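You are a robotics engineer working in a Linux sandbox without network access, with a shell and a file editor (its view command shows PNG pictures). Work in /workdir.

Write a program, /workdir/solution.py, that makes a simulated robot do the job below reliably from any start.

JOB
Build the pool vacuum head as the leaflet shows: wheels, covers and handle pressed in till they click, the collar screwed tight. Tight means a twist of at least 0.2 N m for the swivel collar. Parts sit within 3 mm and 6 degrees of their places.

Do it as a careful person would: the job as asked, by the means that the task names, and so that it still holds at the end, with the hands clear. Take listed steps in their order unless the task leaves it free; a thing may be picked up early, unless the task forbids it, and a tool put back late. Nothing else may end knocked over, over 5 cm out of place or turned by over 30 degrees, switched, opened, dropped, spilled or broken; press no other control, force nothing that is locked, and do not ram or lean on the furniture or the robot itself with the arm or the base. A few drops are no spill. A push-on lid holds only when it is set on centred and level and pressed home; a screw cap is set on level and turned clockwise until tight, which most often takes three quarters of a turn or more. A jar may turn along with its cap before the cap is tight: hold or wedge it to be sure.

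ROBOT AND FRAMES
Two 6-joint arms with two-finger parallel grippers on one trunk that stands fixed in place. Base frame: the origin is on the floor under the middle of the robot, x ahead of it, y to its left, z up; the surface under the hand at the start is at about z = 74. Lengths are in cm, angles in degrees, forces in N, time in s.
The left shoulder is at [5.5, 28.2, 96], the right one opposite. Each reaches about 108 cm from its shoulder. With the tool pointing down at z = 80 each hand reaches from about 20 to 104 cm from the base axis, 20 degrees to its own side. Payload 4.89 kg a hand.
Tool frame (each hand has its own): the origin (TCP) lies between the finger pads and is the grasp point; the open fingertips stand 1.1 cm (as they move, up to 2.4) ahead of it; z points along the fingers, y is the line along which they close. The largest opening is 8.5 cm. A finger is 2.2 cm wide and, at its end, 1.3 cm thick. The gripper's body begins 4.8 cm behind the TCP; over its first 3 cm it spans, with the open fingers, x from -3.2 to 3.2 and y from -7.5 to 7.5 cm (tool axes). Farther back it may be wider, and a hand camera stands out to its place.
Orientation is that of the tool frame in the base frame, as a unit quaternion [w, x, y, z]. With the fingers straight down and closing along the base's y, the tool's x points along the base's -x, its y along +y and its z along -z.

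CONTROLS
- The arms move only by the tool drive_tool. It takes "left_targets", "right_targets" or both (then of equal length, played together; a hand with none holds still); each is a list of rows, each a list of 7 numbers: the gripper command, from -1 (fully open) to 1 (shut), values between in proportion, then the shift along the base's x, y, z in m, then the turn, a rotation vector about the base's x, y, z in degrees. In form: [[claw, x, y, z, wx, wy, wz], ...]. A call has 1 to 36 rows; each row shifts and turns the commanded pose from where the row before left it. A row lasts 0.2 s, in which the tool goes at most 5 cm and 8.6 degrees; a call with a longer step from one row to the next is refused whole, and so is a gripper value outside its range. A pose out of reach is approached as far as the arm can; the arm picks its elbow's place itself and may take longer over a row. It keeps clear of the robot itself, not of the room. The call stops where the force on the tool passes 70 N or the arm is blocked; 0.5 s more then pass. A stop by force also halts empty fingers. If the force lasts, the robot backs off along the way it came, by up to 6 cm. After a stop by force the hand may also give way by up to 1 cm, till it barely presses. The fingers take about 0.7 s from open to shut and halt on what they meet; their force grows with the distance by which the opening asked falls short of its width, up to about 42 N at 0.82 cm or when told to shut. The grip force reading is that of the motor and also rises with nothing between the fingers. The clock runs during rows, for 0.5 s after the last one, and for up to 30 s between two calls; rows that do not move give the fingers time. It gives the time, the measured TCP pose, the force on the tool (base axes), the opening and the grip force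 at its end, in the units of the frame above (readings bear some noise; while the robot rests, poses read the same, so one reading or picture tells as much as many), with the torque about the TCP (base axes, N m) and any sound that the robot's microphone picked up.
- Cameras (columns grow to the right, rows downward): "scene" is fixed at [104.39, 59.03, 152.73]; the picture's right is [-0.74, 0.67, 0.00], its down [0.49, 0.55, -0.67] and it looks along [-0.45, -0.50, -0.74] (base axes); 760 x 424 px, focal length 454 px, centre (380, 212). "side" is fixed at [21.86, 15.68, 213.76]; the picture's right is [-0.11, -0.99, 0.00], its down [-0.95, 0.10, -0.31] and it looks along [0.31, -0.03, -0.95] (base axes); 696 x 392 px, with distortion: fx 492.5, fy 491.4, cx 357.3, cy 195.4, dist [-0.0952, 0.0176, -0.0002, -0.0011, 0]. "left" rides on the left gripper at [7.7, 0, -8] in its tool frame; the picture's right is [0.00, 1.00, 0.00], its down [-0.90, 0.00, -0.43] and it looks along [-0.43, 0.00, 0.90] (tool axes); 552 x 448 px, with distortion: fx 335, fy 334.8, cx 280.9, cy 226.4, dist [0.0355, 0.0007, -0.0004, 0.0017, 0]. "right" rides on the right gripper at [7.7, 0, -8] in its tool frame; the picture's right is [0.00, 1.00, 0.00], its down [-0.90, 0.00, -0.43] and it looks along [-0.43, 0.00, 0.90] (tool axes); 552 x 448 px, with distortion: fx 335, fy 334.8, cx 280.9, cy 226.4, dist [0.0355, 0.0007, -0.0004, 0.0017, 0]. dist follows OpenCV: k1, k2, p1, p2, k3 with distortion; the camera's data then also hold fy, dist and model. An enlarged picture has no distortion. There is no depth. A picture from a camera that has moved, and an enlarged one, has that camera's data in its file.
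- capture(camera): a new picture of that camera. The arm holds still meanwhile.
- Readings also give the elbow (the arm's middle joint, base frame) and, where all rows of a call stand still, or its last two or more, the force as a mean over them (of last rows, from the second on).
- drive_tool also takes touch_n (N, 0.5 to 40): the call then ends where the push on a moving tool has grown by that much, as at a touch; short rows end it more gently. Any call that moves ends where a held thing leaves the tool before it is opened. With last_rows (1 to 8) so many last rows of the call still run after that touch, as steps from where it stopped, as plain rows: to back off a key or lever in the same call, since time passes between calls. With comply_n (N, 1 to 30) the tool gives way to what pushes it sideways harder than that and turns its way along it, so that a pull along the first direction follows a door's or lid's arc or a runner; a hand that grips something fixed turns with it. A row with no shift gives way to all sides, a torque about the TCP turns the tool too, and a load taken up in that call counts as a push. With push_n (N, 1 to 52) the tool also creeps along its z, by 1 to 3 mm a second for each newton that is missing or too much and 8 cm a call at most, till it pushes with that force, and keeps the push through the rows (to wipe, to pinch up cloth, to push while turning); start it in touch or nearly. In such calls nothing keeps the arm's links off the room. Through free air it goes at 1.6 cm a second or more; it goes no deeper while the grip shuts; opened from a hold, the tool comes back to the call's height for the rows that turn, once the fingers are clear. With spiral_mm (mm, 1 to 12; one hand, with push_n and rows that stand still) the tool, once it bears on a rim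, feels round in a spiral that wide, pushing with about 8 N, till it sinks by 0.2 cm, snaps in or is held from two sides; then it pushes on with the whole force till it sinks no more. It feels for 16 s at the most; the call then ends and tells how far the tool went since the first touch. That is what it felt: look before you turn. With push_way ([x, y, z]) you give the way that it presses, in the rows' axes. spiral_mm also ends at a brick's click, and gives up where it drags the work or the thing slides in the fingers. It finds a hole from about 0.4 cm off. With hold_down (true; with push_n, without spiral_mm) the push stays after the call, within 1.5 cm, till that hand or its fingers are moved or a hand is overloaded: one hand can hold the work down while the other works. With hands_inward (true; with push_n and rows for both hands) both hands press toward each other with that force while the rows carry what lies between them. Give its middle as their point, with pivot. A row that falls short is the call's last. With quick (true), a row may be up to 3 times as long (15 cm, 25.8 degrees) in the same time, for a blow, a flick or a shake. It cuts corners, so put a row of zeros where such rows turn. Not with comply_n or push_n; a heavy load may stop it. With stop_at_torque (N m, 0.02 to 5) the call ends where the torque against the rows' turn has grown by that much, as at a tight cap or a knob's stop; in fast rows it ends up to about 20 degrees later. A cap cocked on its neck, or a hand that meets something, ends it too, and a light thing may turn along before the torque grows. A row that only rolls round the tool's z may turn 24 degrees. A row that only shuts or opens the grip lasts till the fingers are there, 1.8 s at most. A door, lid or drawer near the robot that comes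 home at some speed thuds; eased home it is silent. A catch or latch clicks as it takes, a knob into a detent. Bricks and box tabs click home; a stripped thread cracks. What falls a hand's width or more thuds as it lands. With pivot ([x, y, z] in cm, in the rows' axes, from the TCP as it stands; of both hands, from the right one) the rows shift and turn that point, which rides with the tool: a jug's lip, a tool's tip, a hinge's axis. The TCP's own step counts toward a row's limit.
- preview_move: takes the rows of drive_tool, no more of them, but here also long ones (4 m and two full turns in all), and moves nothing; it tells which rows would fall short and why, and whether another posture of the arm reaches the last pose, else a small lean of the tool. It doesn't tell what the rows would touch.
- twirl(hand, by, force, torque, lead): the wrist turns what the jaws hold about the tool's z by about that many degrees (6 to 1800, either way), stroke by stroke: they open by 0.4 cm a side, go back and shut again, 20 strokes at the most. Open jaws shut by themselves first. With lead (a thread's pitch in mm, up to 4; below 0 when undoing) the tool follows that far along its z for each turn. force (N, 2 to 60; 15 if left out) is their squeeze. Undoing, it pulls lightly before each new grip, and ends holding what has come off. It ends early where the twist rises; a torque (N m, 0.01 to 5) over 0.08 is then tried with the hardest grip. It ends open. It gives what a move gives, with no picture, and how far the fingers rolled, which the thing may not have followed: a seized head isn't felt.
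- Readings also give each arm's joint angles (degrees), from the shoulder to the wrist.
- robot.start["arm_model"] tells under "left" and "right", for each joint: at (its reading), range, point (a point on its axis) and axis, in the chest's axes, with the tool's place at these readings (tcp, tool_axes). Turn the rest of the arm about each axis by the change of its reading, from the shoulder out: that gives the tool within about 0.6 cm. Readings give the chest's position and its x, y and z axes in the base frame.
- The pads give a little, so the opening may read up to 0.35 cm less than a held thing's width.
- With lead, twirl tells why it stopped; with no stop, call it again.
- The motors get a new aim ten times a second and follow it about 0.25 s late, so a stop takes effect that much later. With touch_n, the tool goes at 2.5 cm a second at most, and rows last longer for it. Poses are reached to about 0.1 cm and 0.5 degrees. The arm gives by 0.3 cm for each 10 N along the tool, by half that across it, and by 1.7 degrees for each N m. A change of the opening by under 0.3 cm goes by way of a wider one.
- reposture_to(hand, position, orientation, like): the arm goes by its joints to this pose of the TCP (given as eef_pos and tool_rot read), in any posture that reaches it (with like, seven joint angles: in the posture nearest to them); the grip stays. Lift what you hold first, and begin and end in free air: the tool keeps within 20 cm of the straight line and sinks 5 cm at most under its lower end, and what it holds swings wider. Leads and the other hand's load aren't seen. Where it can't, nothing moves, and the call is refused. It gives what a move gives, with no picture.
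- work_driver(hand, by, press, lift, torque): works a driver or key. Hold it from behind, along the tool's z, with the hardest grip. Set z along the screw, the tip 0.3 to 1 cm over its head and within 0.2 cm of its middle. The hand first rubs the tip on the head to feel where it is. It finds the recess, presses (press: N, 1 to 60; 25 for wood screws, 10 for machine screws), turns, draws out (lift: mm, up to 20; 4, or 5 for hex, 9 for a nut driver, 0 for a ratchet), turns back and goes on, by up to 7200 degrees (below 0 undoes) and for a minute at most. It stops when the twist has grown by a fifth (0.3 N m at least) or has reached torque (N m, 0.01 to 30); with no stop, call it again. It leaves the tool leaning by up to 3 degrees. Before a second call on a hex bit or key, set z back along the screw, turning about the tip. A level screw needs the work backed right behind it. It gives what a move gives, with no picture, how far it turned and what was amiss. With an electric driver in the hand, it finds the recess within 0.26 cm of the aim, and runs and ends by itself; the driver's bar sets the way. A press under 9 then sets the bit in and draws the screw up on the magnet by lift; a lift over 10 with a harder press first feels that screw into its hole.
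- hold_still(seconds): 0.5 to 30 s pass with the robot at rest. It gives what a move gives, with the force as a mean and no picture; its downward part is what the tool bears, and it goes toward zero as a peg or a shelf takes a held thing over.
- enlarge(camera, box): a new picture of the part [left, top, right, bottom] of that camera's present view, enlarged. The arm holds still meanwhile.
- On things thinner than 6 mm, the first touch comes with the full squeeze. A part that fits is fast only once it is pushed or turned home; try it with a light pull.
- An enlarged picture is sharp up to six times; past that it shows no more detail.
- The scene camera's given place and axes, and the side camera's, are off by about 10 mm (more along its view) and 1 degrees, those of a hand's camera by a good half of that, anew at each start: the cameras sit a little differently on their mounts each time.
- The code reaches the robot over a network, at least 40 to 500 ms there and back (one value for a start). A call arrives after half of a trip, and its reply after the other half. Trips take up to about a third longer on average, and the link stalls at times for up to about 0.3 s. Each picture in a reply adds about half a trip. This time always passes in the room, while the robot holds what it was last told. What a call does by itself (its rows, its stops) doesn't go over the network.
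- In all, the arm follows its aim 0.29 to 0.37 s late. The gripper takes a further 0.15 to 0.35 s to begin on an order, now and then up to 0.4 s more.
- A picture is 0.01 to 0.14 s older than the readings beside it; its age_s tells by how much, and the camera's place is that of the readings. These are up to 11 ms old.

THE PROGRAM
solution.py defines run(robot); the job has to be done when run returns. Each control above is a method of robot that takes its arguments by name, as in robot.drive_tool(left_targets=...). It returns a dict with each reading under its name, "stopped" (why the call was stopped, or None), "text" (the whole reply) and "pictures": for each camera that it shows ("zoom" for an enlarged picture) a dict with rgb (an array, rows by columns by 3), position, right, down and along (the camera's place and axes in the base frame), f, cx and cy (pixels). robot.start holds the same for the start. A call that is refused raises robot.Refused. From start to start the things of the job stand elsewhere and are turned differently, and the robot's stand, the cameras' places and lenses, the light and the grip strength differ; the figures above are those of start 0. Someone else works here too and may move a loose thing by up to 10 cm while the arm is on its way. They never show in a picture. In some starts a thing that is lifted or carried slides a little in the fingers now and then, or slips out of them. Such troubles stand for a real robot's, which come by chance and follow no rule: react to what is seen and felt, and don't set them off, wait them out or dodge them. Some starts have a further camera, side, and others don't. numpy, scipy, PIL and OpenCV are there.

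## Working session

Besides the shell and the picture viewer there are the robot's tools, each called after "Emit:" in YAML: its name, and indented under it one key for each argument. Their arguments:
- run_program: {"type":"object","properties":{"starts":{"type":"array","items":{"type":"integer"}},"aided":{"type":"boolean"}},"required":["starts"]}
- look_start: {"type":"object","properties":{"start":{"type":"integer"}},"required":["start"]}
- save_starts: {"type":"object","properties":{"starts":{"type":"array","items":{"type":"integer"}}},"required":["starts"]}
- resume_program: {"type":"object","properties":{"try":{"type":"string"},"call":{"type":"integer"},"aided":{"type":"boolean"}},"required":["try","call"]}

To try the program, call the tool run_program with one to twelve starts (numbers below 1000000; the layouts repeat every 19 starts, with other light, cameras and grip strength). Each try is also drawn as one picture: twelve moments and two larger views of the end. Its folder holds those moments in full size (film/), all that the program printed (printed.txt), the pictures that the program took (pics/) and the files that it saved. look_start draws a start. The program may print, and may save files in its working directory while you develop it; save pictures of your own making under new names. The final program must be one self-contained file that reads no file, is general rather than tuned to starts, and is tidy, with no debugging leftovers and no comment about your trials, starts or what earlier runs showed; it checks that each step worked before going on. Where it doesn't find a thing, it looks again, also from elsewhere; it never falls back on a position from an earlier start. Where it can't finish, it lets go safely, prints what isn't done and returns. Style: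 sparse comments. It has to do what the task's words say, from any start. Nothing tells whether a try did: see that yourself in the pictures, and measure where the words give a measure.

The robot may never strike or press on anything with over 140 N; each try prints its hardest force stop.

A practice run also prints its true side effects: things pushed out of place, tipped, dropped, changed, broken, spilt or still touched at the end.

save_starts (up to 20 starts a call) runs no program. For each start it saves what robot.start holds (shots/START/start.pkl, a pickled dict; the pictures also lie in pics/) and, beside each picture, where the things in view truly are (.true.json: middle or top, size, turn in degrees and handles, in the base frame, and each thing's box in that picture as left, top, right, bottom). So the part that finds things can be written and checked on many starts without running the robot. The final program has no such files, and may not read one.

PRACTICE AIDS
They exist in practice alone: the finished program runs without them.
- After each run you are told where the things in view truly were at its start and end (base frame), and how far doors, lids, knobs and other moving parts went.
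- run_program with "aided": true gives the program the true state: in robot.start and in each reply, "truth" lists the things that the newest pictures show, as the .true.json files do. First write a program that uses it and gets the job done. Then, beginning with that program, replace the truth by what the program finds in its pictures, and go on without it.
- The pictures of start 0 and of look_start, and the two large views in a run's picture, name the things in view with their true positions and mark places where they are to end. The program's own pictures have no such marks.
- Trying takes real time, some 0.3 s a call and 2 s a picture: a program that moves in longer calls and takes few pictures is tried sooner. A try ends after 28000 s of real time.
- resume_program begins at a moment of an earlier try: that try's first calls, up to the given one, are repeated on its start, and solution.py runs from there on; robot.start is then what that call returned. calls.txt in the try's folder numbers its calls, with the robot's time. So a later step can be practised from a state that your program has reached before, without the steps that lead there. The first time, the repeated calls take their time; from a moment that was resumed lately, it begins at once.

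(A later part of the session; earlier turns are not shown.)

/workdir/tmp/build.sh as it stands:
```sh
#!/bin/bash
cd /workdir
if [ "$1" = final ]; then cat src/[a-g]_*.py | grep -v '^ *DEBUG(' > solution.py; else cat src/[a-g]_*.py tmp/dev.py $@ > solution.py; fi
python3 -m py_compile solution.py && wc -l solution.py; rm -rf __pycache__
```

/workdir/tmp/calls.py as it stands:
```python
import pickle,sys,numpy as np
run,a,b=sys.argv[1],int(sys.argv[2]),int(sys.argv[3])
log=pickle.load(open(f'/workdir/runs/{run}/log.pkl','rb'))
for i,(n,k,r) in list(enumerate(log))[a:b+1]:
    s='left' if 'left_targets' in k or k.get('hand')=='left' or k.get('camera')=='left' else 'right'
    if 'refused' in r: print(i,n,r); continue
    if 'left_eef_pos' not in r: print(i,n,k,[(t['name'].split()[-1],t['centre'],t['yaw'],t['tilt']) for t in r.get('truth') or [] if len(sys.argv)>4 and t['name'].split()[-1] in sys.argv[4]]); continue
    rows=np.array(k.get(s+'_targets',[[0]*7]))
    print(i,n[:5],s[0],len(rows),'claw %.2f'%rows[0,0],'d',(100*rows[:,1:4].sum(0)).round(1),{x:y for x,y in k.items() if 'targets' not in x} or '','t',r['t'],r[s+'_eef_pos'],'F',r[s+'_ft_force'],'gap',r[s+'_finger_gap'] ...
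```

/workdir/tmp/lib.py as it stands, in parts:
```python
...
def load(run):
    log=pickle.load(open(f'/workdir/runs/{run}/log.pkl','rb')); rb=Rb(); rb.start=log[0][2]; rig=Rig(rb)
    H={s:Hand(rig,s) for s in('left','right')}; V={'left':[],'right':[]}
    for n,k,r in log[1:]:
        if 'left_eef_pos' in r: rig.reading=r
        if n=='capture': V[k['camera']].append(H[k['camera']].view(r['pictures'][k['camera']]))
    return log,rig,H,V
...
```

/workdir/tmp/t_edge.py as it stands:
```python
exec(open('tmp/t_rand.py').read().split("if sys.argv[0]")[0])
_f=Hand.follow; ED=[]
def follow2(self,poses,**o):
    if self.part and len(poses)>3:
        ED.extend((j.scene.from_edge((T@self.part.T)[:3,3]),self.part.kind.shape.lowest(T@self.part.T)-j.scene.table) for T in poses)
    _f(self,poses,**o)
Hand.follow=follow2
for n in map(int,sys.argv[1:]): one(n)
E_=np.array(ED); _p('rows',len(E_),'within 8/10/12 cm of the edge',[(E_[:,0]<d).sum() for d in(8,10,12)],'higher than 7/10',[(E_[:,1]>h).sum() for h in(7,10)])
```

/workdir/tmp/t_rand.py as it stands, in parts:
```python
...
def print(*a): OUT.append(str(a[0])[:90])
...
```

```bash
cd /workdir && sed 's/^for n in map/EDGE_ROOM=0\nfor n in map/' tmp/t_edge.py > tmp/t_edge0.py; (OMP_NUM_THREADS=1 python3 tmp/t_edge0.py 0 1 2 3 4 5 6 7 8 9 > tmp/o1.txt 2>&1 &  OMP_NUM_THREADS=1 python3 tmp/t_edge0.py 10 11 12 13 14 15 16 17 18 > tmp/o2.txt 2>&1; wait); tail -qn2 tmp/o1.txt tmp/o2.txt
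(OMP_NUM_THREADS=1 timeout 420 python3 tmp/t_rand.py $(seq 19 38) > tmp/o1.txt 2>&1 &  OMP_NUM_THREADS=1 timeout 420 python3 tmp/t_rand.py $(seq 39 58) > tmp/o2.txt 2>&1; wait); cat tmp/o1.txt tmp/o2.txt | cut -c1-200
```

```text
9 OK {} 7s
rows 2012 within 8/10/12 cm of the edge [149, 255, 463] higher than 7/10 [365, 214]
18 OK {'Rwhe': 3, 'Rhan': 1} 30s
rows 1818 within 8/10/12 cm of the edge [170, 363, 517] higher than 7/10 [309, 184]
19 OK {} 10s
20 OK {} 13s
21 OK {} 8s
22 OK {'Rwhe': 1, 'Rhan': 1} 31s
23 OK {'Rwei': 1, 'Rcov': 1} 9s
24 OK {} 16s
25 OK {'Rwhe': 1, 'Rwei': 1} 48s
26 OK {} 8s
27 OK {'Rwhe': 1} 9s
28 OK {'Rwhe': 2} 31s
29 OK {'Rhan': 1, 'Rwei': 1, 'Rcov': 1} 16s
30 OK {} 7s
31 OK {} 7s
32 OK {} 14s
33 OK {'Rwhe': 1} 39s
34 OK {} 14s
35 OK {} 9s
36 OK {'Rhan': 1} 99s
39 OK {'Rhan': 1} 50s
40 OK {} 8s
41 OK {'Rhan': 1, 'Rcov': 1} 16s
42 OK {} 7s
43 OK {'Rhan': 1} 39s
44 OK {'Rwhe': 1, 'Rcov': 1} 43s
45 OK {} 9s
46 OK {'Rwhe': 1} 10s
47 OK {'Rhan': 1, 'Rwei': 1} 19s
48 OK {'Rwei': 1, 'Rswi': 1} 7s
49 OK {} 10s
50 OK {} 9s
51 OK {'Rswi': 1} 13s
52 OK {'Rwhe': 1} 38s
53 OK {} 8s
54 OK {'Rcol': 1, 'Rcov': 1} 12s
55 OK {'Rhan': 1} 27s
56 OK {'Rwhe': 1, 'Rhan': 1} 47s
57 OK {} 13s
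58 OK {} 8s
```

```bash
cd /workdir && tmp/build.sh && python3 -c "print([(s,s%19) for s in range(2011,2022)])"
```

```text
1815 solution.py
[(2011, 16), (2012, 17), (2013, 18), (2014, 0), (2015, 1), (2016, 2), (2017, 3), (2018, 4), (2019, 5), (2020, 6), (2021, 7)]
```

Emit:
run_program:
  starts: [2007,2011,2012,2013,2014,2015,2016,2017,2018,2019,2020,2021]
  aided: false

```text
start 2007: the program ran to its end; ended at 618 s after 220 calls; force stops 0; side effects: none; picture: runs/020_start2007/film.png
truly, at the start (base frame, cm): vacuum plate middle [68.0, 8.0, 75.8], turned -90.0 degrees; steel weight middle [67.6, -36.5, 74.9], turned 153.0 degrees; steel weight middle [56.3, -4.3, 74.9], turned -31.0 degrees; steel weight middle [95.3, -23.0, 74.9], turned -110.0 degrees; steel weight middle [74.7, -25.7, 74.9], turned 94.0 degrees; hose swivel middle [94.5, -6.4, 76.0], turned -177.0 degrees; vacuum wheel middle [65.0, 50.8, 76.0], turned -165.0 degrees; vacuum wheel middle [56.4, 16.1, 76.0], turned 21.0 degrees; vacuum wheel middle [91.4, 38.9, 76.0], turned 130.0 degrees; vacuum wheel middle [83.4, 19.2, 76.0], turned 41.0 degrees; weight cover middle [84.6, 3.9, 75.1], turned 40.0 degrees; weight cover middle [83.8, -5.4, 75.1], turned -118.0 degrees; swivel collar middle [83.4, -21.2, 74.9], turned -4.0 degrees; pole handle middle [72.4, 50.1, 79.9], turned -117.0 degrees; parts holder middle [73.8, 36.0, 74.6], turned -90.0 degrees
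truly, at the end (base frame, cm): vacuum plate middle [68.1, 7.8, 75.8], turned -91.0 degrees; steel weight middle [69.4, 16.2, 76.3], turned 89.0 degrees; steel weight middle [67.0, 16.1, 76.3], turned -91.0 degrees; steel weight middle [69.1, -0.4, 76.3], turned -91.0 degrees; steel weight middle [66.9, -0.4, 76.3], turned 90.0 degrees; hose swivel middle [70.7, 7.8, 78.5], turned 179.0 degrees; vacuum wheel middle [72.3, 21.8, 76.1], turned -91.0 degrees; vacuum wheel middle [63.9, -6.1, 76.1], turned 89.0 degrees; vacuum wheel middle [64.3, 21.9, 76.1], turned 89.0 degrees; vacuum wheel middle [71.9, -6.2, 76.1], turned 89.0 degrees; weight cover middle [68.0, -0.5, 76.6], turned -1.0 degrees; weight cover middle [68.2, 16.1, 76.6], turned -90.0 degrees; swivel collar middle [70.7, 7.8, 76.7], turned 177.0 degrees; pole handle middle [62.9, 7.9, 81.3], turned -91.0 degrees
The vacuum head is built.
calls 221 cpu 61 wall 1184 t 617.5

start 2011: the program ran to its end; ended at 604 s after 239 calls; force stops 0; side effects: none; picture: runs/020_start2011/film.png
truly, at the start (base frame, cm): vacuum plate middle [74.2, 10.4, 75.8], turned -89.0 degrees; steel weight middle [61.8, 2.6, 74.9], turned -17.0 degrees; steel weight middle [61.7, -3.5, 74.9], turned -136.0 degrees; steel weight middle [64.0, -25.6, 74.9], turned 139.0 degrees; steel weight middle [76.6, -18.7, 74.9], turned -154.0 degrees; hose swivel middle [93.4, 24.6, 76.0], turned -30.0 degrees; vacuum wheel middle [93.9, 34.2, 76.0], turned -85.0 degrees; vacuum wheel middle [94.6, 44.4, 76.0], turned 35.0 degrees; vacuum wheel middle [88.0, 15.0, 76.0], turned 1.0 degrees; vacuum wheel middle [82.4, 49.5, 76.0], turned 104.0 degrees; weight cover middle [79.2, -28.7, 75.1], turned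 138.0 degrees; weight cover middle [84.4, -17.0, 75.1], turned 123.0 degrees; swivel collar middle [91.4, -7.7, 74.9], turned 116.0 degrees; pole handle middle [87.0, 22.0, 79.9], turned -23.0 degrees; parts holder middle [78.8, 36.0, 74.6], turned -90.0 degrees
truly, at the end (base frame, cm): vacuum plate middle [74.5, 10.3, 75.8], turned -89.0 degrees; steel weight middle [75.5, 18.6, 76.3], turned -89.0 degrees; steel weight middle [73.3, 18.6, 76.3], turned -89.0 degrees; steel weight middle [75.7, 2.1, 76.3], turned 91.0 degrees; steel weight middle [73.5, 1.9, 76.3], turned -88.0 degrees; hose swivel middle [77.1, 10.4, 78.5], turned -32.0 degrees; vacuum wheel middle [78.7, -3.6, 76.1], turned -90.0 degrees; vacuum wheel middle [70.7, -3.7, 76.1], turned 91.0 degrees; vacuum wheel middle [78.3, 24.4, 76.1], turned 91.0 degrees; vacuum wheel middle [70.3, 24.3, 76.1], turned 90.0 degrees; weight cover middle [74.4, 18.6, 76.6], turned 91.0 degrees; weight cover middle [74.6, 2.0, 76.6], turned 91.0 degrees; swivel collar middle [77.1, 10.3, 76.7], turned -61.0 degrees; pole handle middle [69.3, 10.2, 81.3], turned -89.0 degrees
fitting the swivel: the fingers did not close on it
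The vacuum head is built.
calls 240 cpu 102 wall 1386 t 603.9

start 2012: the program ran to its end; ended at 552 s after 238 calls; force stops 0; side effects: none; picture: runs/020_start2012/film.png
truly, at the start (base frame, cm): vacuum plate middle [50.6, -3.4, 75.8], turned -88.0 degrees; steel weight middle [46.0, -23.1, 74.9], turned -171.0 degrees; steel weight middle [47.9, -43.1, 74.9], turned 42.0 degrees; steel weight middle [73.0, -35.2, 74.9], turned -92.0 degrees; steel weight middle [64.9, -24.8, 74.9], turned 15.0 degrees; hose swivel middle [76.0, -9.1, 76.0], turned 154.0 degrees; vacuum wheel middle [47.1, 30.0, 76.0], turned -103.0 degrees; vacuum wheel middle [78.9, 14.1, 76.0], turned -64.0 degrees; vacuum wheel middle [64.4, -3.1, 76.0], turned -103.0 degrees; vacuum wheel middle [77.8, 8.0, 76.0], turned -174.0 degrees; weight cover middle [45.7, -32.8, 75.1], turned 180.0 degrees; weight cover middle [76.5, -21.7, 75.1], turned -81.0 degrees; swivel collar middle [64.6, -17.2, 74.9], turned 113.0 degrees; pole handle middle [72.8, -0.5, 79.9], turned -58.0 degrees; parts holder middle [58.8, 21.0, 74.6], turned -90.0 degrees
truly, at the end (base frame, cm): vacuum plate middle [50.2, -3.3, 75.8], turned -89.0 degrees; steel weight middle [49.1, 4.9, 76.3], turned -90.0 degrees; steel weight middle [51.3, 5.1, 76.3], turned 90.0 degrees; steel weight middle [51.4, -11.6, 76.3], turned -90.0 degrees; steel weight middle [49.2, -11.7, 76.3], turned -89.0 degrees; hose swivel middle [52.8, -3.3, 78.5], turned 155.0 degrees; vacuum wheel middle [46.4, -17.3, 76.1], turned -89.0 degrees; vacuum wheel middle [54.1, 10.7, 76.1], turned -89.0 degrees; vacuum wheel middle [54.4, -17.3, 76.1], turned -90.0 degrees; vacuum wheel middle [46.1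, 10.7, 76.1], turned -90.0 degrees; weight cover middle [50.3, -11.6, 76.6], turned -180.0 degrees; weight cover middle [50.2, 5.0, 76.6], turned -89.0 degrees; swivel collar middle [52.8, -3.3, 76.7], turned -66.0 degrees; pole handle middle [45.0, -3.3, 81.3], turned -89.0 degrees
fitting the weight: the right hand did not get through: stopped in row 7 (right hand): the held thing left the tool; the commanded pose is now the measured one
fitting the cover: the fingers did not close on it
The vacuum head is built.
calls 239 cpu 63 wall 1316 t 551.7

start 2013: the program ran to its end; ended at 764 s after 315 calls; force stops 0; side effects: none; picture: runs/020_start2013/film.png
truly, at the start (base frame, cm): vacuum plate middle [76.3, -4.3, 75.8], turned 93.0 degrees; steel weight middle [70.4, -27.6, 74.9], turned 14.0 degrees; steel weight middle [84.4, -26.2, 74.9], turned 38.0 degrees; steel weight middle [76.9, -30.0, 74.9], turned 160.0 degrees; steel weight middle [72.8, -37.1, 74.9], turned 87.0 degrees; hose swivel middle [98.9, 14.9, 76.0], turned 45.0 degrees; vacuum wheel middle [72.9, 14.3, 76.0], turned 168.0 degrees; vacuum wheel middle [106.7, 28.3, 76.0], turned -177.0 degrees; vacuum wheel middle [85.9, 40.6, 76.0], turned -23.0 degrees; vacuum wheel middle [75.5, 34.8, 76.0], turned 109.0 degrees; weight cover middle [91.5, -9.9, 75.1], turned -116.0 degrees; weight cover middle [92.8, -26.3, 75.1], turned 131.0 degrees; swivel collar middle [95.3, -0.4, 74.9], turned -3.0 degrees; pole handle middle [90.3, 16.5, 79.9], turned -18.0 degrees; parts holder middle [83.8, 26.0, 74.6], turned -90.0 degrees
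truly, at the end (base frame, cm): vacuum plate middle [75.9, -4.2, 75.8], turned 92.0 degrees; steel weight middle [77.3, -12.4, 76.3], turned 92.0 degrees; steel weight middle [74.4, 4.1, 76.3], turned 92.0 degrees; steel weight middle [75.1, -12.6, 76.3], turned 92.0 degrees; steel weight middle [76.7, 4.1, 76.3], turned 92.0 degrees; hose swivel middle [73.3, -4.3, 78.5], turned 48.0 degrees; vacuum wheel middle [80.4, -18.1, 76.1], turned 92.0 degrees; vacuum wheel middle [79.4, 9.9, 76.1], turned 92.0 degrees; vacuum wheel middle [72.4, -18.4, 76.1], turned -88.0 degrees; vacuum wheel middle [71.4, 9.6, 76.1], turned 92.0 degrees; weight cover middle [76.2, -12.5, 76.6], turned -88.0 degrees; weight cover middle [75.6, 4.1, 76.6], turned 92.0 degrees; swivel collar middle [73.3, -4.3, 76.7], turned -179.0 degrees; pole handle middle [81.1, -4.0, 81.3], turned -88.0 degrees
fitting the weight: it would not go in
The vacuum head is built.
calls 316 cpu 118 wall 1556 t 763.6

start 2014: the program ran to its end; ended at 586 s after 227 calls; force stops 0; side effects: none; picture: runs/020_start2014/film.png
truly, at the start (base frame, cm): vacuum plate middle [55.0, 7.2, 75.8], turned -91.0 degrees; steel weight middle [79.5, -6.1, 74.9], turned 128.0 degrees; steel weight middle [71.0, -17.8, 74.9], turned -96.0 degrees; steel weight middle [81.4, -18.5, 74.9], turned 179.0 degrees; steel weight middle [65.9, -15.1, 74.9], turned 20.0 degrees; hose swivel middle [69.8, 22.4, 76.0], turned -139.0 degrees; vacuum wheel middle [77.8, 17.6, 76.0], turned 165.0 degrees; vacuum wheel middle [49.7, 45.7, 76.0], turned 126.0 degrees; vacuum wheel middle [73.0, 2.4, 76.0], turned -178.0 degrees; vacuum wheel middle [86.5, 15.1, 76.0], turned -36.0 degrees; weight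 cover middle [61.3, -25.3, 75.1], turned 172.0 degrees; weight cover middle [69.5, -38.5, 75.1], turned -24.0 degrees; swivel collar middle [72.4, 9.7, 74.9], turned -71.0 degrees; pole handle middle [48.9, 29.2, 79.9], turned 121.0 degrees; parts holder middle [63.8, 36.0, 74.6], turned -90.0 degrees
truly, at the end (base frame, cm): vacuum plate middle [55.1, 7.3, 75.8], turned -91.0 degrees; steel weight middle [54.1, 15.6, 76.3], turned 89.0 degrees; steel weight middle [56.4, 15.6, 76.3], turned -92.0 degrees; steel weight middle [56.0, -1.1, 76.3], turned 89.0 degrees; steel weight middle [53.8, -1.0, 76.3], turned 89.0 degrees; hose swivel middle [57.7, 7.2, 78.5], turned -141.0 degrees; vacuum wheel middle [51.5, 21.4, 76.1], turned 88.0 degrees; vacuum wheel middle [50.7, -6.6, 76.1], turned 89.0 degrees; vacuum wheel middle [59.5, 21.2, 76.1], turned -92.0 degrees; vacuum wheel middle [58.7, -6.8, 76.1], turned 88.0 degrees; weight cover middle [54.9, -1.0, 76.6], turned 179.0 degrees; weight cover middle [55.3, 15.6, 76.6], turned -1.0 degrees; swivel collar middle [57.7, 7.2, 76.7], turned 109.0 degrees; pole handle middle [49.9, 7.4, 81.3], turned 88.0 degrees; parts holder middle [63.8, 36.0, 74.6], turned -90.0 degrees
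fitting the wheel: the fingers did not close on it
The vacuum head is built.
calls 228 cpu 93 wall 1323 t 586.0

start 2015: the program ran to its end; ended at 264 s after 103 calls; force stops 0; side effects: none; picture: runs/020_start2015/film.png
truly, at the start (base frame, cm): vacuum plate middle [59.7, 7.8, 75.8], turned -90.0 degrees; steel weight middle [76.6, 0.4, 74.9], turned -7.0 degrees; steel weight middle [77.7, -14.1, 74.9], turned -174.0 degrees; steel weight middle [53.7, -13.5, 74.9], turned 39.0 degrees; steel weight middle [70.7, -13.7, 74.9], turned -101.0 degrees; hose swivel middle [73.7, 13.1, 76.0], turned 176.0 degrees; vacuum wheel middle [81.2, 16.1, 76.0], turned 158.0 degrees; vacuum wheel middle [48.7, 39.8, 76.0], turned 53.0 degrees; vacuum wheel middle [61.9, 52.5, 76.0], turned -171.0 degrees; vacuum wheel middle [85.0, 25.1, 76.0], turned -40.0 degrees; weight cover middle [83.2, 7.4, 75.1], turned 81.0 degrees; weight cover middle [72.8, -6.3, 75.1], turned 18.0 degrees; swivel collar middle [69.5, -27.0, 74.9], turned -170.0 degrees; pole handle middle [74.4, 22.1, 79.9], turned 109.0 degrees; parts holder middle [63.8, 36.0, 74.6], turned -90.0 degrees
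truly, at the end (base frame, cm): vacuum plate middle [59.7, 7.9, 75.8], turned -90.0 degrees; steel weight middle [76.6, 0.4, 74.9], turned -7.0 degrees; steel weight middle [77.7, -14.1, 74.9], turned -174.0 degrees; steel weight middle [53.7, -13.5, 74.9], turned 39.0 degrees; steel weight middle [70.7, -13.7, 74.9], turned -101.0 degrees; hose swivel middle [73.7, 13.1, 76.0], turned 176.0 degrees; vacuum wheel middle [55.6, 21.9, 76.1], turned 90.0 degrees; vacuum wheel middle [50.9, 30.6, 75.5], turned 160.0 degrees; vacuum wheel middle [55.7, -6.1, 76.1], turned -90.0 degrees; vacuum wheel middle [63.7, -6.0, 76.1], turned -90.0 degrees; weight cover middle [83.2, 7.4, 75.1], turned 81.0 degrees; weight cover middle [72.8, -6.3, 75.1], turned 18.0 degrees; swivel collar middle [69.5, -27.0, 74.9], turned -170.0 degrees; pole handle middle [74.4, 22.1, 79.9], turned 109.0 degrees; parts holder middle [63.8, 36.0, 74.6], turned -90.0 degrees
fitting the wheel: the fingers did not close on it
fitting the wheel: the right hand did not get through: None
fitting the wheel: the right hand did not get through: None
fitting the wheel: the right hand did not get through: None
fitting the wheel: the right hand did not get through: None
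fitting the wheel: the right hand did not get through: None
fitting the wheel: the right hand did not get through: None
fitting the wheel: the right hand did not get through: None
fitting the wheel: the right hand did not get through: None
fitting the wheel: the right hand did not get through: None
fitting the wheel: the right hand did not get through: None
fitting the wheel: the right hand did not get through: None
fitting the wheel: the right hand did not get through: None
fitting the wheel: the right hand did not get through: None
fitting the wheel: the right hand did not get through: None
fitting the wheel: the right hand did not get through: None
Stopped: fitting the wheel failed too often
Not done: fitting the wheel, fitting the weight, fitting the cover, fitting the swivel, fitting the collar, tightening the collar, fitting the handle
calls 104 cpu 49 wall 503 t 263.9

start 2016: the program ran to its end; ended at 596 s after 213 calls; force stops 0; side effects: none; picture: runs/020_start2016/film.png
truly, at the start (base frame, cm): vacuum plate middle [73.9, -3.1, 75.8], turned -92.0 degrees; steel weight middle [70.7, -42.5, 74.9], turned 121.0 degrees; steel weight middle [62.3, -25.4, 74.9], turned 28.0 degrees; steel weight middle [87.2, -46.9, 74.9], turned -138.0 degrees; steel weight middle [70.2, -23.5, 74.9], turned -178.0 degrees; hose swivel middle [93.7, 0.4, 76.0], turned 13.0 degrees; vacuum wheel middle [79.9, 37.1, 76.0], turned -107.0 degrees; vacuum wheel middle [60.1, 21.9, 76.0], turned -51.0 degrees; vacuum wheel middle [87.3, -6.5, 76.0], turned 93.0 degrees; vacuum wheel middle [95.5, 12.5, 76.0], turned 16.0 degrees; weight cover middle [80.1, -31.2, 75.1], turned -139.0 degrees; weight cover middle [68.6, -34.9, 75.1], turned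 4.0 degrees; swivel collar middle [90.5, -33.7, 74.9], turned 108.0 degrees; pole handle middle [72.2, 32.6, 79.9], turned -124.0 degrees; parts holder middle [78.8, 21.0, 74.6], turned -90.0 degrees
truly, at the end (base frame, cm): vacuum plate middle [73.5, -3.0, 75.8], turned -94.0 degrees; steel weight middle [71.9, -11.2, 76.3], turned 86.0 degrees; steel weight middle [75.1, 5.2, 76.3], turned -94.0 degrees; steel weight middle [72.9, 5.4, 76.3], turned -94.0 degrees; steel weight middle [74.1, -11.4, 76.3], turned -94.0 degrees; hose swivel middle [76.0, -3.2, 78.5], turned 10.0 degrees; vacuum wheel middle [70.5, 11.2, 76.1], turned -94.0 degrees; vacuum wheel middle [68.5, -16.7, 76.1], turned -94.0 degrees; vacuum wheel middle [76.5, -17.3, 76.1], turned 86.0 degrees; vacuum wheel middle [78.4, 10.7, 76.1], turned 86.0 degrees; weight cover middle [72.9, -11.3, 76.6], turned 176.0 degrees; weight cover middle [74.1, 5.2, 76.6], turned -4.0 degrees; swivel collar middle [76.1, -3.2, 76.7], turned -75.0 degrees; pole handle middle [68.3, -2.7, 81.3], turned -94.0 degrees
The vacuum head is built.
calls 214 cpu 59 wall 1311 t 596.0

start 2017: the program ran to its end; ended at 608 s after 231 calls; force stops 0; side effects: none; picture: runs/020_start2017/film.png
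truly, at the start (base frame, cm): vacuum plate middle [73.7, -2.8, 75.8], turned -88.0 degrees; steel weight middle [76.8, -29.6, 74.9], turned 0.0 degrees; steel weight middle [95.0, -39.9, 74.9], turned -144.0 degrees; steel weight middle [73.5, -22.6, 74.9], turned 166.0 degrees; steel weight middle [72.1, -34.5, 74.9], turned -121.0 degrees; hose swivel middle [98.5, 6.3, 76.0], turned -98.0 degrees; vacuum wheel middle [67.0, 18.3, 76.0], turned 128.0 degrees; vacuum wheel middle [61.6, 26.1, 76.0], turned 15.0 degrees; vacuum wheel middle [94.9, 21.1, 76.0], turned 42.0 degrees; vacuum wheel middle [93.4, 13.0, 76.0], turned -153.0 degrees; weight cover middle [93.2, -1.2, 75.1], turned 86.0 degrees; weight cover middle [89.8, -31.1, 75.1], turned -100.0 degrees; swivel collar middle [80.8, -40.3, 74.9], turned 51.0 degrees; pole handle middle [85.6, 12.4, 79.9], turned -55.0 degrees; parts holder middle [78.8, 26.0, 74.6], turned -90.0 degrees
truly, at the end (base frame, cm): vacuum plate middle [73.6, -3.2, 75.8], turned -89.0 degrees; steel weight middle [74.5, 5.2, 76.3], turned -89.0 degrees; steel weight middle [72.2, 5.1, 76.3], turned -89.0 degrees; steel weight middle [72.7, -11.5, 76.3], turned 91.0 degrees; steel weight middle [74.9, -11.5, 76.3], turned -88.0 degrees; hose swivel middle [76.2, -3.2, 78.5], turned -96.0 degrees; vacuum wheel middle [69.9, -17.3, 76.1], turned 92.0 degrees; vacuum wheel middle [77.9, -17.1, 76.1], turned 91.0 degrees; vacuum wheel middle [69.2, 10.7, 76.1], turned 92.0 degrees; vacuum wheel middle [77.2, 10.9, 76.1], turned -89.0 degrees; weight cover middle [73.8, -11.5, 76.6], turned 92.0 degrees; weight cover middle [73.3, 5.1, 76.6], turned -89.0 degrees; swivel collar middle [76.1, -3.1, 76.7], turned -124.0 degrees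; pole handle middle [68.4, -3.3, 81.3], turned -88.0 degrees
The vacuum head is built.
calls 232 cpu 84 wall 1328 t 607.9

start 2018: the program ran to its end; ended at 596 s after 215 calls; force stops 0; side effects: none; picture: runs/020_start2018/film.png
truly, at the start (base frame, cm): vacuum plate middle [75.6, 8.1, 75.8], turned -89.0 degrees; steel weight middle [63.6, 4.5, 74.9], turned -133.0 degrees; steel weight middle [71.0, -13.4, 74.9], turned -22.0 degrees; steel weight middle [93.9, -33.7, 74.9], turned -166.0 degrees; steel weight middle [90.1, 2.0, 74.9], turned 126.0 degrees; hose swivel middle [62.4, 37.9, 76.0], turned 5.0 degrees; vacuum wheel middle [73.2, 51.0, 76.0], turned 114.0 degrees; vacuum wheel middle [94.4, 9.2, 76.0], turned -73.0 degrees; vacuum wheel middle [93.8, 33.5, 76.0], turned 133.0 degrees; vacuum wheel middle [91.6, 23.7, 76.0], turned -43.0 degrees; weight cover middle [90.4, -12.9, 75.1], turned -28.0 degrees; weight cover middle [82.3, -29.9, 75.1], turned 16.0 degrees; swivel collar middle [98.0, -23.0, 74.9], turned 55.0 degrees; pole handle middle [85.8, 44.6, 79.9], turned -105.0 degrees; parts holder middle [78.8, 36.0, 74.6], turned -90.0 degrees
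truly, at the end (base frame, cm): vacuum plate middle [74.8, 7.9, 75.8], turned -92.0 degrees; steel weight middle [74.0, 16.2, 76.3], turned -92.0 degrees; steel weight middle [76.2, 16.1, 76.3], turned -92.0 degrees; steel weight middle [73.4, -0.4, 76.3], turned -93.0 degrees; steel weight middle [75.6, -0.5, 76.3], turned 88.0 degrees; hose swivel middle [77.3, 7.8, 78.5], turned 3.0 degrees; vacuum wheel middle [71.2, 22.0, 76.1], turned 88.0 degrees; vacuum wheel middle [79.2, 21.7, 76.1], turned -92.0 degrees; vacuum wheel middle [78.3, -6.3, 76.1], turned 88.0 degrees; vacuum wheel middle [70.3, -6.0, 76.1], turned -92.0 degrees; weight cover middle [75.1, 16.1, 76.6], turned -2.0 degrees; weight cover middle [74.5, -0.4, 76.6], turned -2.0 degrees; swivel collar middle [77.4, 7.8, 76.7], turned -122.0 degrees; pole handle middle [69.6, 8.0, 81.3], turned -91.0 degrees
The vacuum head is built.
calls 216 cpu 57 wall 1295 t 596.0

start 2019: the program ran to its end; ended at 1361 s after 626 calls; force stops 0; side effects: vac wheel2 on the floor; picture: runs/020_start2019/film.png
truly, at the start (base frame, cm): vacuum plate middle [66.3, -21.8, 75.8], turned -90.0 degrees; steel weight middle [60.3, -58.0, 74.9], turned 24.0 degrees; steel weight middle [85.7, -27.1, 74.9], turned -164.0 degrees; steel weight middle [55.7, -24.7, 74.9], turned -110.0 degrees; steel weight middle [61.5, -45.0, 74.9], turned 131.0 degrees; hose swivel middle [97.0, -23.6, 76.0], turned 69.0 degrees; vacuum wheel middle [74.3, 20.9, 76.0], turned 15.0 degrees; vacuum wheel middle [79.0, -3.9, 76.0], turned 12.0 degrees; vacuum wheel middle [58.9, 2.6, 76.0], turned -20.0 degrees; vacuum wheel middle [90.2, -4.6, 76.0], turned -53.0 degrees; weight cover middle [90.7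, -36.2, 75.1], turned 170.0 degrees; weight cover middle [83.4, -57.9, 75.1], turned -2.0 degrees; swivel collar middle [82.2, -19.1, 74.9], turned -136.0 degrees; pole handle middle [81.3, -33.5, 79.9], turned -129.0 degrees; parts holder middle [73.8, 6.0, 74.6], turned -90.0 degrees
truly, at the end (base frame, cm): vacuum plate middle [66.3, -21.7, 75.8], turned -90.0 degrees; steel weight middle [60.3, -58.0, 74.9], turned 24.0 degrees; steel weight middle [85.7, -27.1, 74.9], turned -164.0 degrees; steel weight middle [55.7, -24.7, 74.9], turned -110.0 degrees; steel weight middle [61.5, -45.0, 74.9], turned 131.0 degrees; hose swivel middle [97.0, -23.6, 76.0], turned 69.0 degrees; vacuum wheel middle [62.3, -7.7, 76.1], turned 90.0 degrees; vacuum wheel middle [62.2, -35.7, 76.1], turned 90.0 degrees; vacuum wheel middle [3.1, -38.8, 2.0], turned -52.0 degrees; vacuum wheel middle [70.2, -35.7, 76.1], turned -90.0 degrees; weight cover middle [90.7, -36.2, 75.1], turned 170.0 degrees; weight cover middle [83.4, -57.9, 75.1], turned -2.0 degrees; swivel collar middle [82.2, -19.1, 74.9], turned -136.0 degrees; pole handle middle [81.3, -33.5, 79.9], turned -129.0 degrees
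fitting the wheel: the fingers did not close on it
fitting the wheel: none is to be seen
fitting the wheel: none is to be seen
fitting the wheel: none is to be seen
fitting the wheel: none is to be seen
fitting the wheel: none is to be seen
fitting the wheel: none is to be seen
fitting the wheel: none is to be seen
fitting the wheel: none is to be seen
fitting the wheel: none is to be seen
fitting the wheel: none is to be seen
fitting the wheel: none is to be seen
fitting the wheel: none is to be seen
fitting the wheel: none is to be seen
fitting the wheel: none is to be seen
fitting the wheel: none is to be seen
Stopped: fitting the wheel failed too often
Not done: fitting the wheel, fitting the weight, fitting the cover, fitting the swivel, fitting the collar, tightening the collar, fitting the handle
calls 627 cpu 280 wall 1875 t 1360.7

start 2020: the program ran to its end; ended at 571 s after 226 calls; force stops 0; side effects: none; picture: runs/020_start2020/film.png
truly, at the start (base frame, cm): vacuum plate middle [75.7, -6.7, 75.8], turned -91.0 degrees; steel weight middle [69.7, -34.0, 74.9], turned -50.0 degrees; steel weight middle [93.6, -23.5, 74.9], turned 11.0 degrees; steel weight middle [63.5, -41.5, 74.9], turned 41.0 degrees; steel weight middle [100.9, -35.8, 74.9], turned 134.0 degrees; hose swivel middle [91.7, 5.8, 76.0], turned 153.0 degrees; vacuum wheel middle [62.5, 10.7, 76.0], turned 0.0 degrees; vacuum wheel middle [91.5, 30.9, 75.5], turned 91.0 degrees; vacuum wheel middle [71.8, 34.5, 76.0], turned -178.0 degrees; vacuum wheel middle [75.6, 13.5, 76.0], turned -77.0 degrees; weight cover middle [81.0, -32.0, 75.1], turned 135.0 degrees; weight cover middle [90.4, -33.0, 75.1], turned -178.0 degrees; swivel collar middle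 [89.9, -3.0, 74.9], turned -90.0 degrees; pole handle middle [77.4, 33.7, 79.9], turned 65.0 degrees; parts holder middle [78.8, 21.0, 74.6], turned -90.0 degrees
truly, at the end (base frame, cm): vacuum plate middle [75.7, -6.7, 75.8], turned -92.0 degrees; steel weight middle [74.9, 1.6, 76.3], turned -92.0 degrees; steel weight middle [74.3, -14.9, 76.3], turned 88.0 degrees; steel weight middle [77.2, 1.5, 76.3], turned 88.0 degrees; steel weight middle [76.5, -14.9, 76.3], turned -92.0 degrees; hose swivel middle [78.3, -6.7, 78.5], turned 150.0 degrees; vacuum wheel middle [79.1, -20.8, 76.1], turned 88.0 degrees; vacuum wheel middle [80.3, 7.2, 76.1], turned 88.0 degrees; vacuum wheel middle [72.3, 7.5, 76.1], turned -93.0 degrees; vacuum wheel middle [71.1, -20.5, 76.1], turned -93.0 degrees; weight cover middle [76.0, 1.6, 76.6], turned 177.0 degrees; weight cover middle [75.4, -15.0, 76.6], turned 178.0 degrees; swivel collar middle [78.3, -6.8, 76.7], turned 88.0 degrees; pole handle middle [70.5, -6.4, 81.3], turned 87.0 degrees
The vacuum head is built.
calls 227 cpu 69 wall 1288 t 571.0

start 2021: the program ran to its end; ended at 583 s after 224 calls; force stops 0; side effects: none; picture: runs/020_start2021/film.png
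truly, at the start (base frame, cm): vacuum plate middle [66.6, 10.8, 75.8], turned 78.0 degrees; steel weight middle [89.1, 6.9, 74.9], turned 168.0 degrees; steel weight middle [59.6, -16.9, 74.9], turned 8.0 degrees; steel weight middle [89.3, -11.5, 74.9], turned 82.0 degrees; steel weight middle [64.8, -26.8, 74.9], turned -68.0 degrees; hose swivel middle [94.0, 43.1, 76.0], turned -146.0 degrees; vacuum wheel middle [93.5, 27.7, 76.0], turned -146.0 degrees; vacuum wheel middle [92.5, 13.1, 76.0], turned 86.0 degrees; vacuum wheel middle [58.7, 40.1, 76.0], turned 180.0 degrees; vacuum wheel middle [85.2, 25.2, 76.0], turned 128.0 degrees; weight cover middle [82.9, -2.2, 75.1], turned -108.0 degrees; weight cover middle [71.4, -13.9, 75.1], turned -133.0 degrees; swivel collar middle [93.0, -0.9, 74.9], turned 100.0 degrees; pole handle middle [61.9, 47.2, 79.9], turned -66.0 degrees; parts holder middle [73.8, 36.0, 74.6], turned -90.0 degrees
truly, at the end (base frame, cm): vacuum plate middle [66.6, 11.0, 75.8], turned 77.0 degrees; steel weight middle [65.9, 2.6, 76.3], turned 77.0 degrees; steel weight middle [67.4, 19.4, 76.3], turned -103.0 degrees; steel weight middle [69.5, 18.7, 76.3], turned 77.0 degrees; steel weight middle [63.7, 3.0, 76.3], turned -103.0 degrees; hose swivel middle [64.0, 11.5, 78.5], turned -144.0 degrees; vacuum wheel middle [59.6, -1.8, 76.1], turned -103.0 degrees; vacuum wheel middle [65.8, 25.5, 76.1], turned 77.0 degrees; vacuum wheel middle [73.6, 23.7, 76.1], turned -103.0 degrees; vacuum wheel middle [67.4, -3.6, 76.1], turned 77.0 degrees; weight cover middle [68.5, 19.1, 76.6], turned -103.0 degrees; weight cover middle [64.7, 2.9, 76.6], turned -103.0 degrees; swivel collar middle [64.1, 11.5, 76.7], turned -76.0 degrees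; pole handle middle [71.7, 9.8, 81.3], turned -104.0 degrees
The vacuum head is built.
calls 225 cpu 60 wall 1333 t 583.0
```

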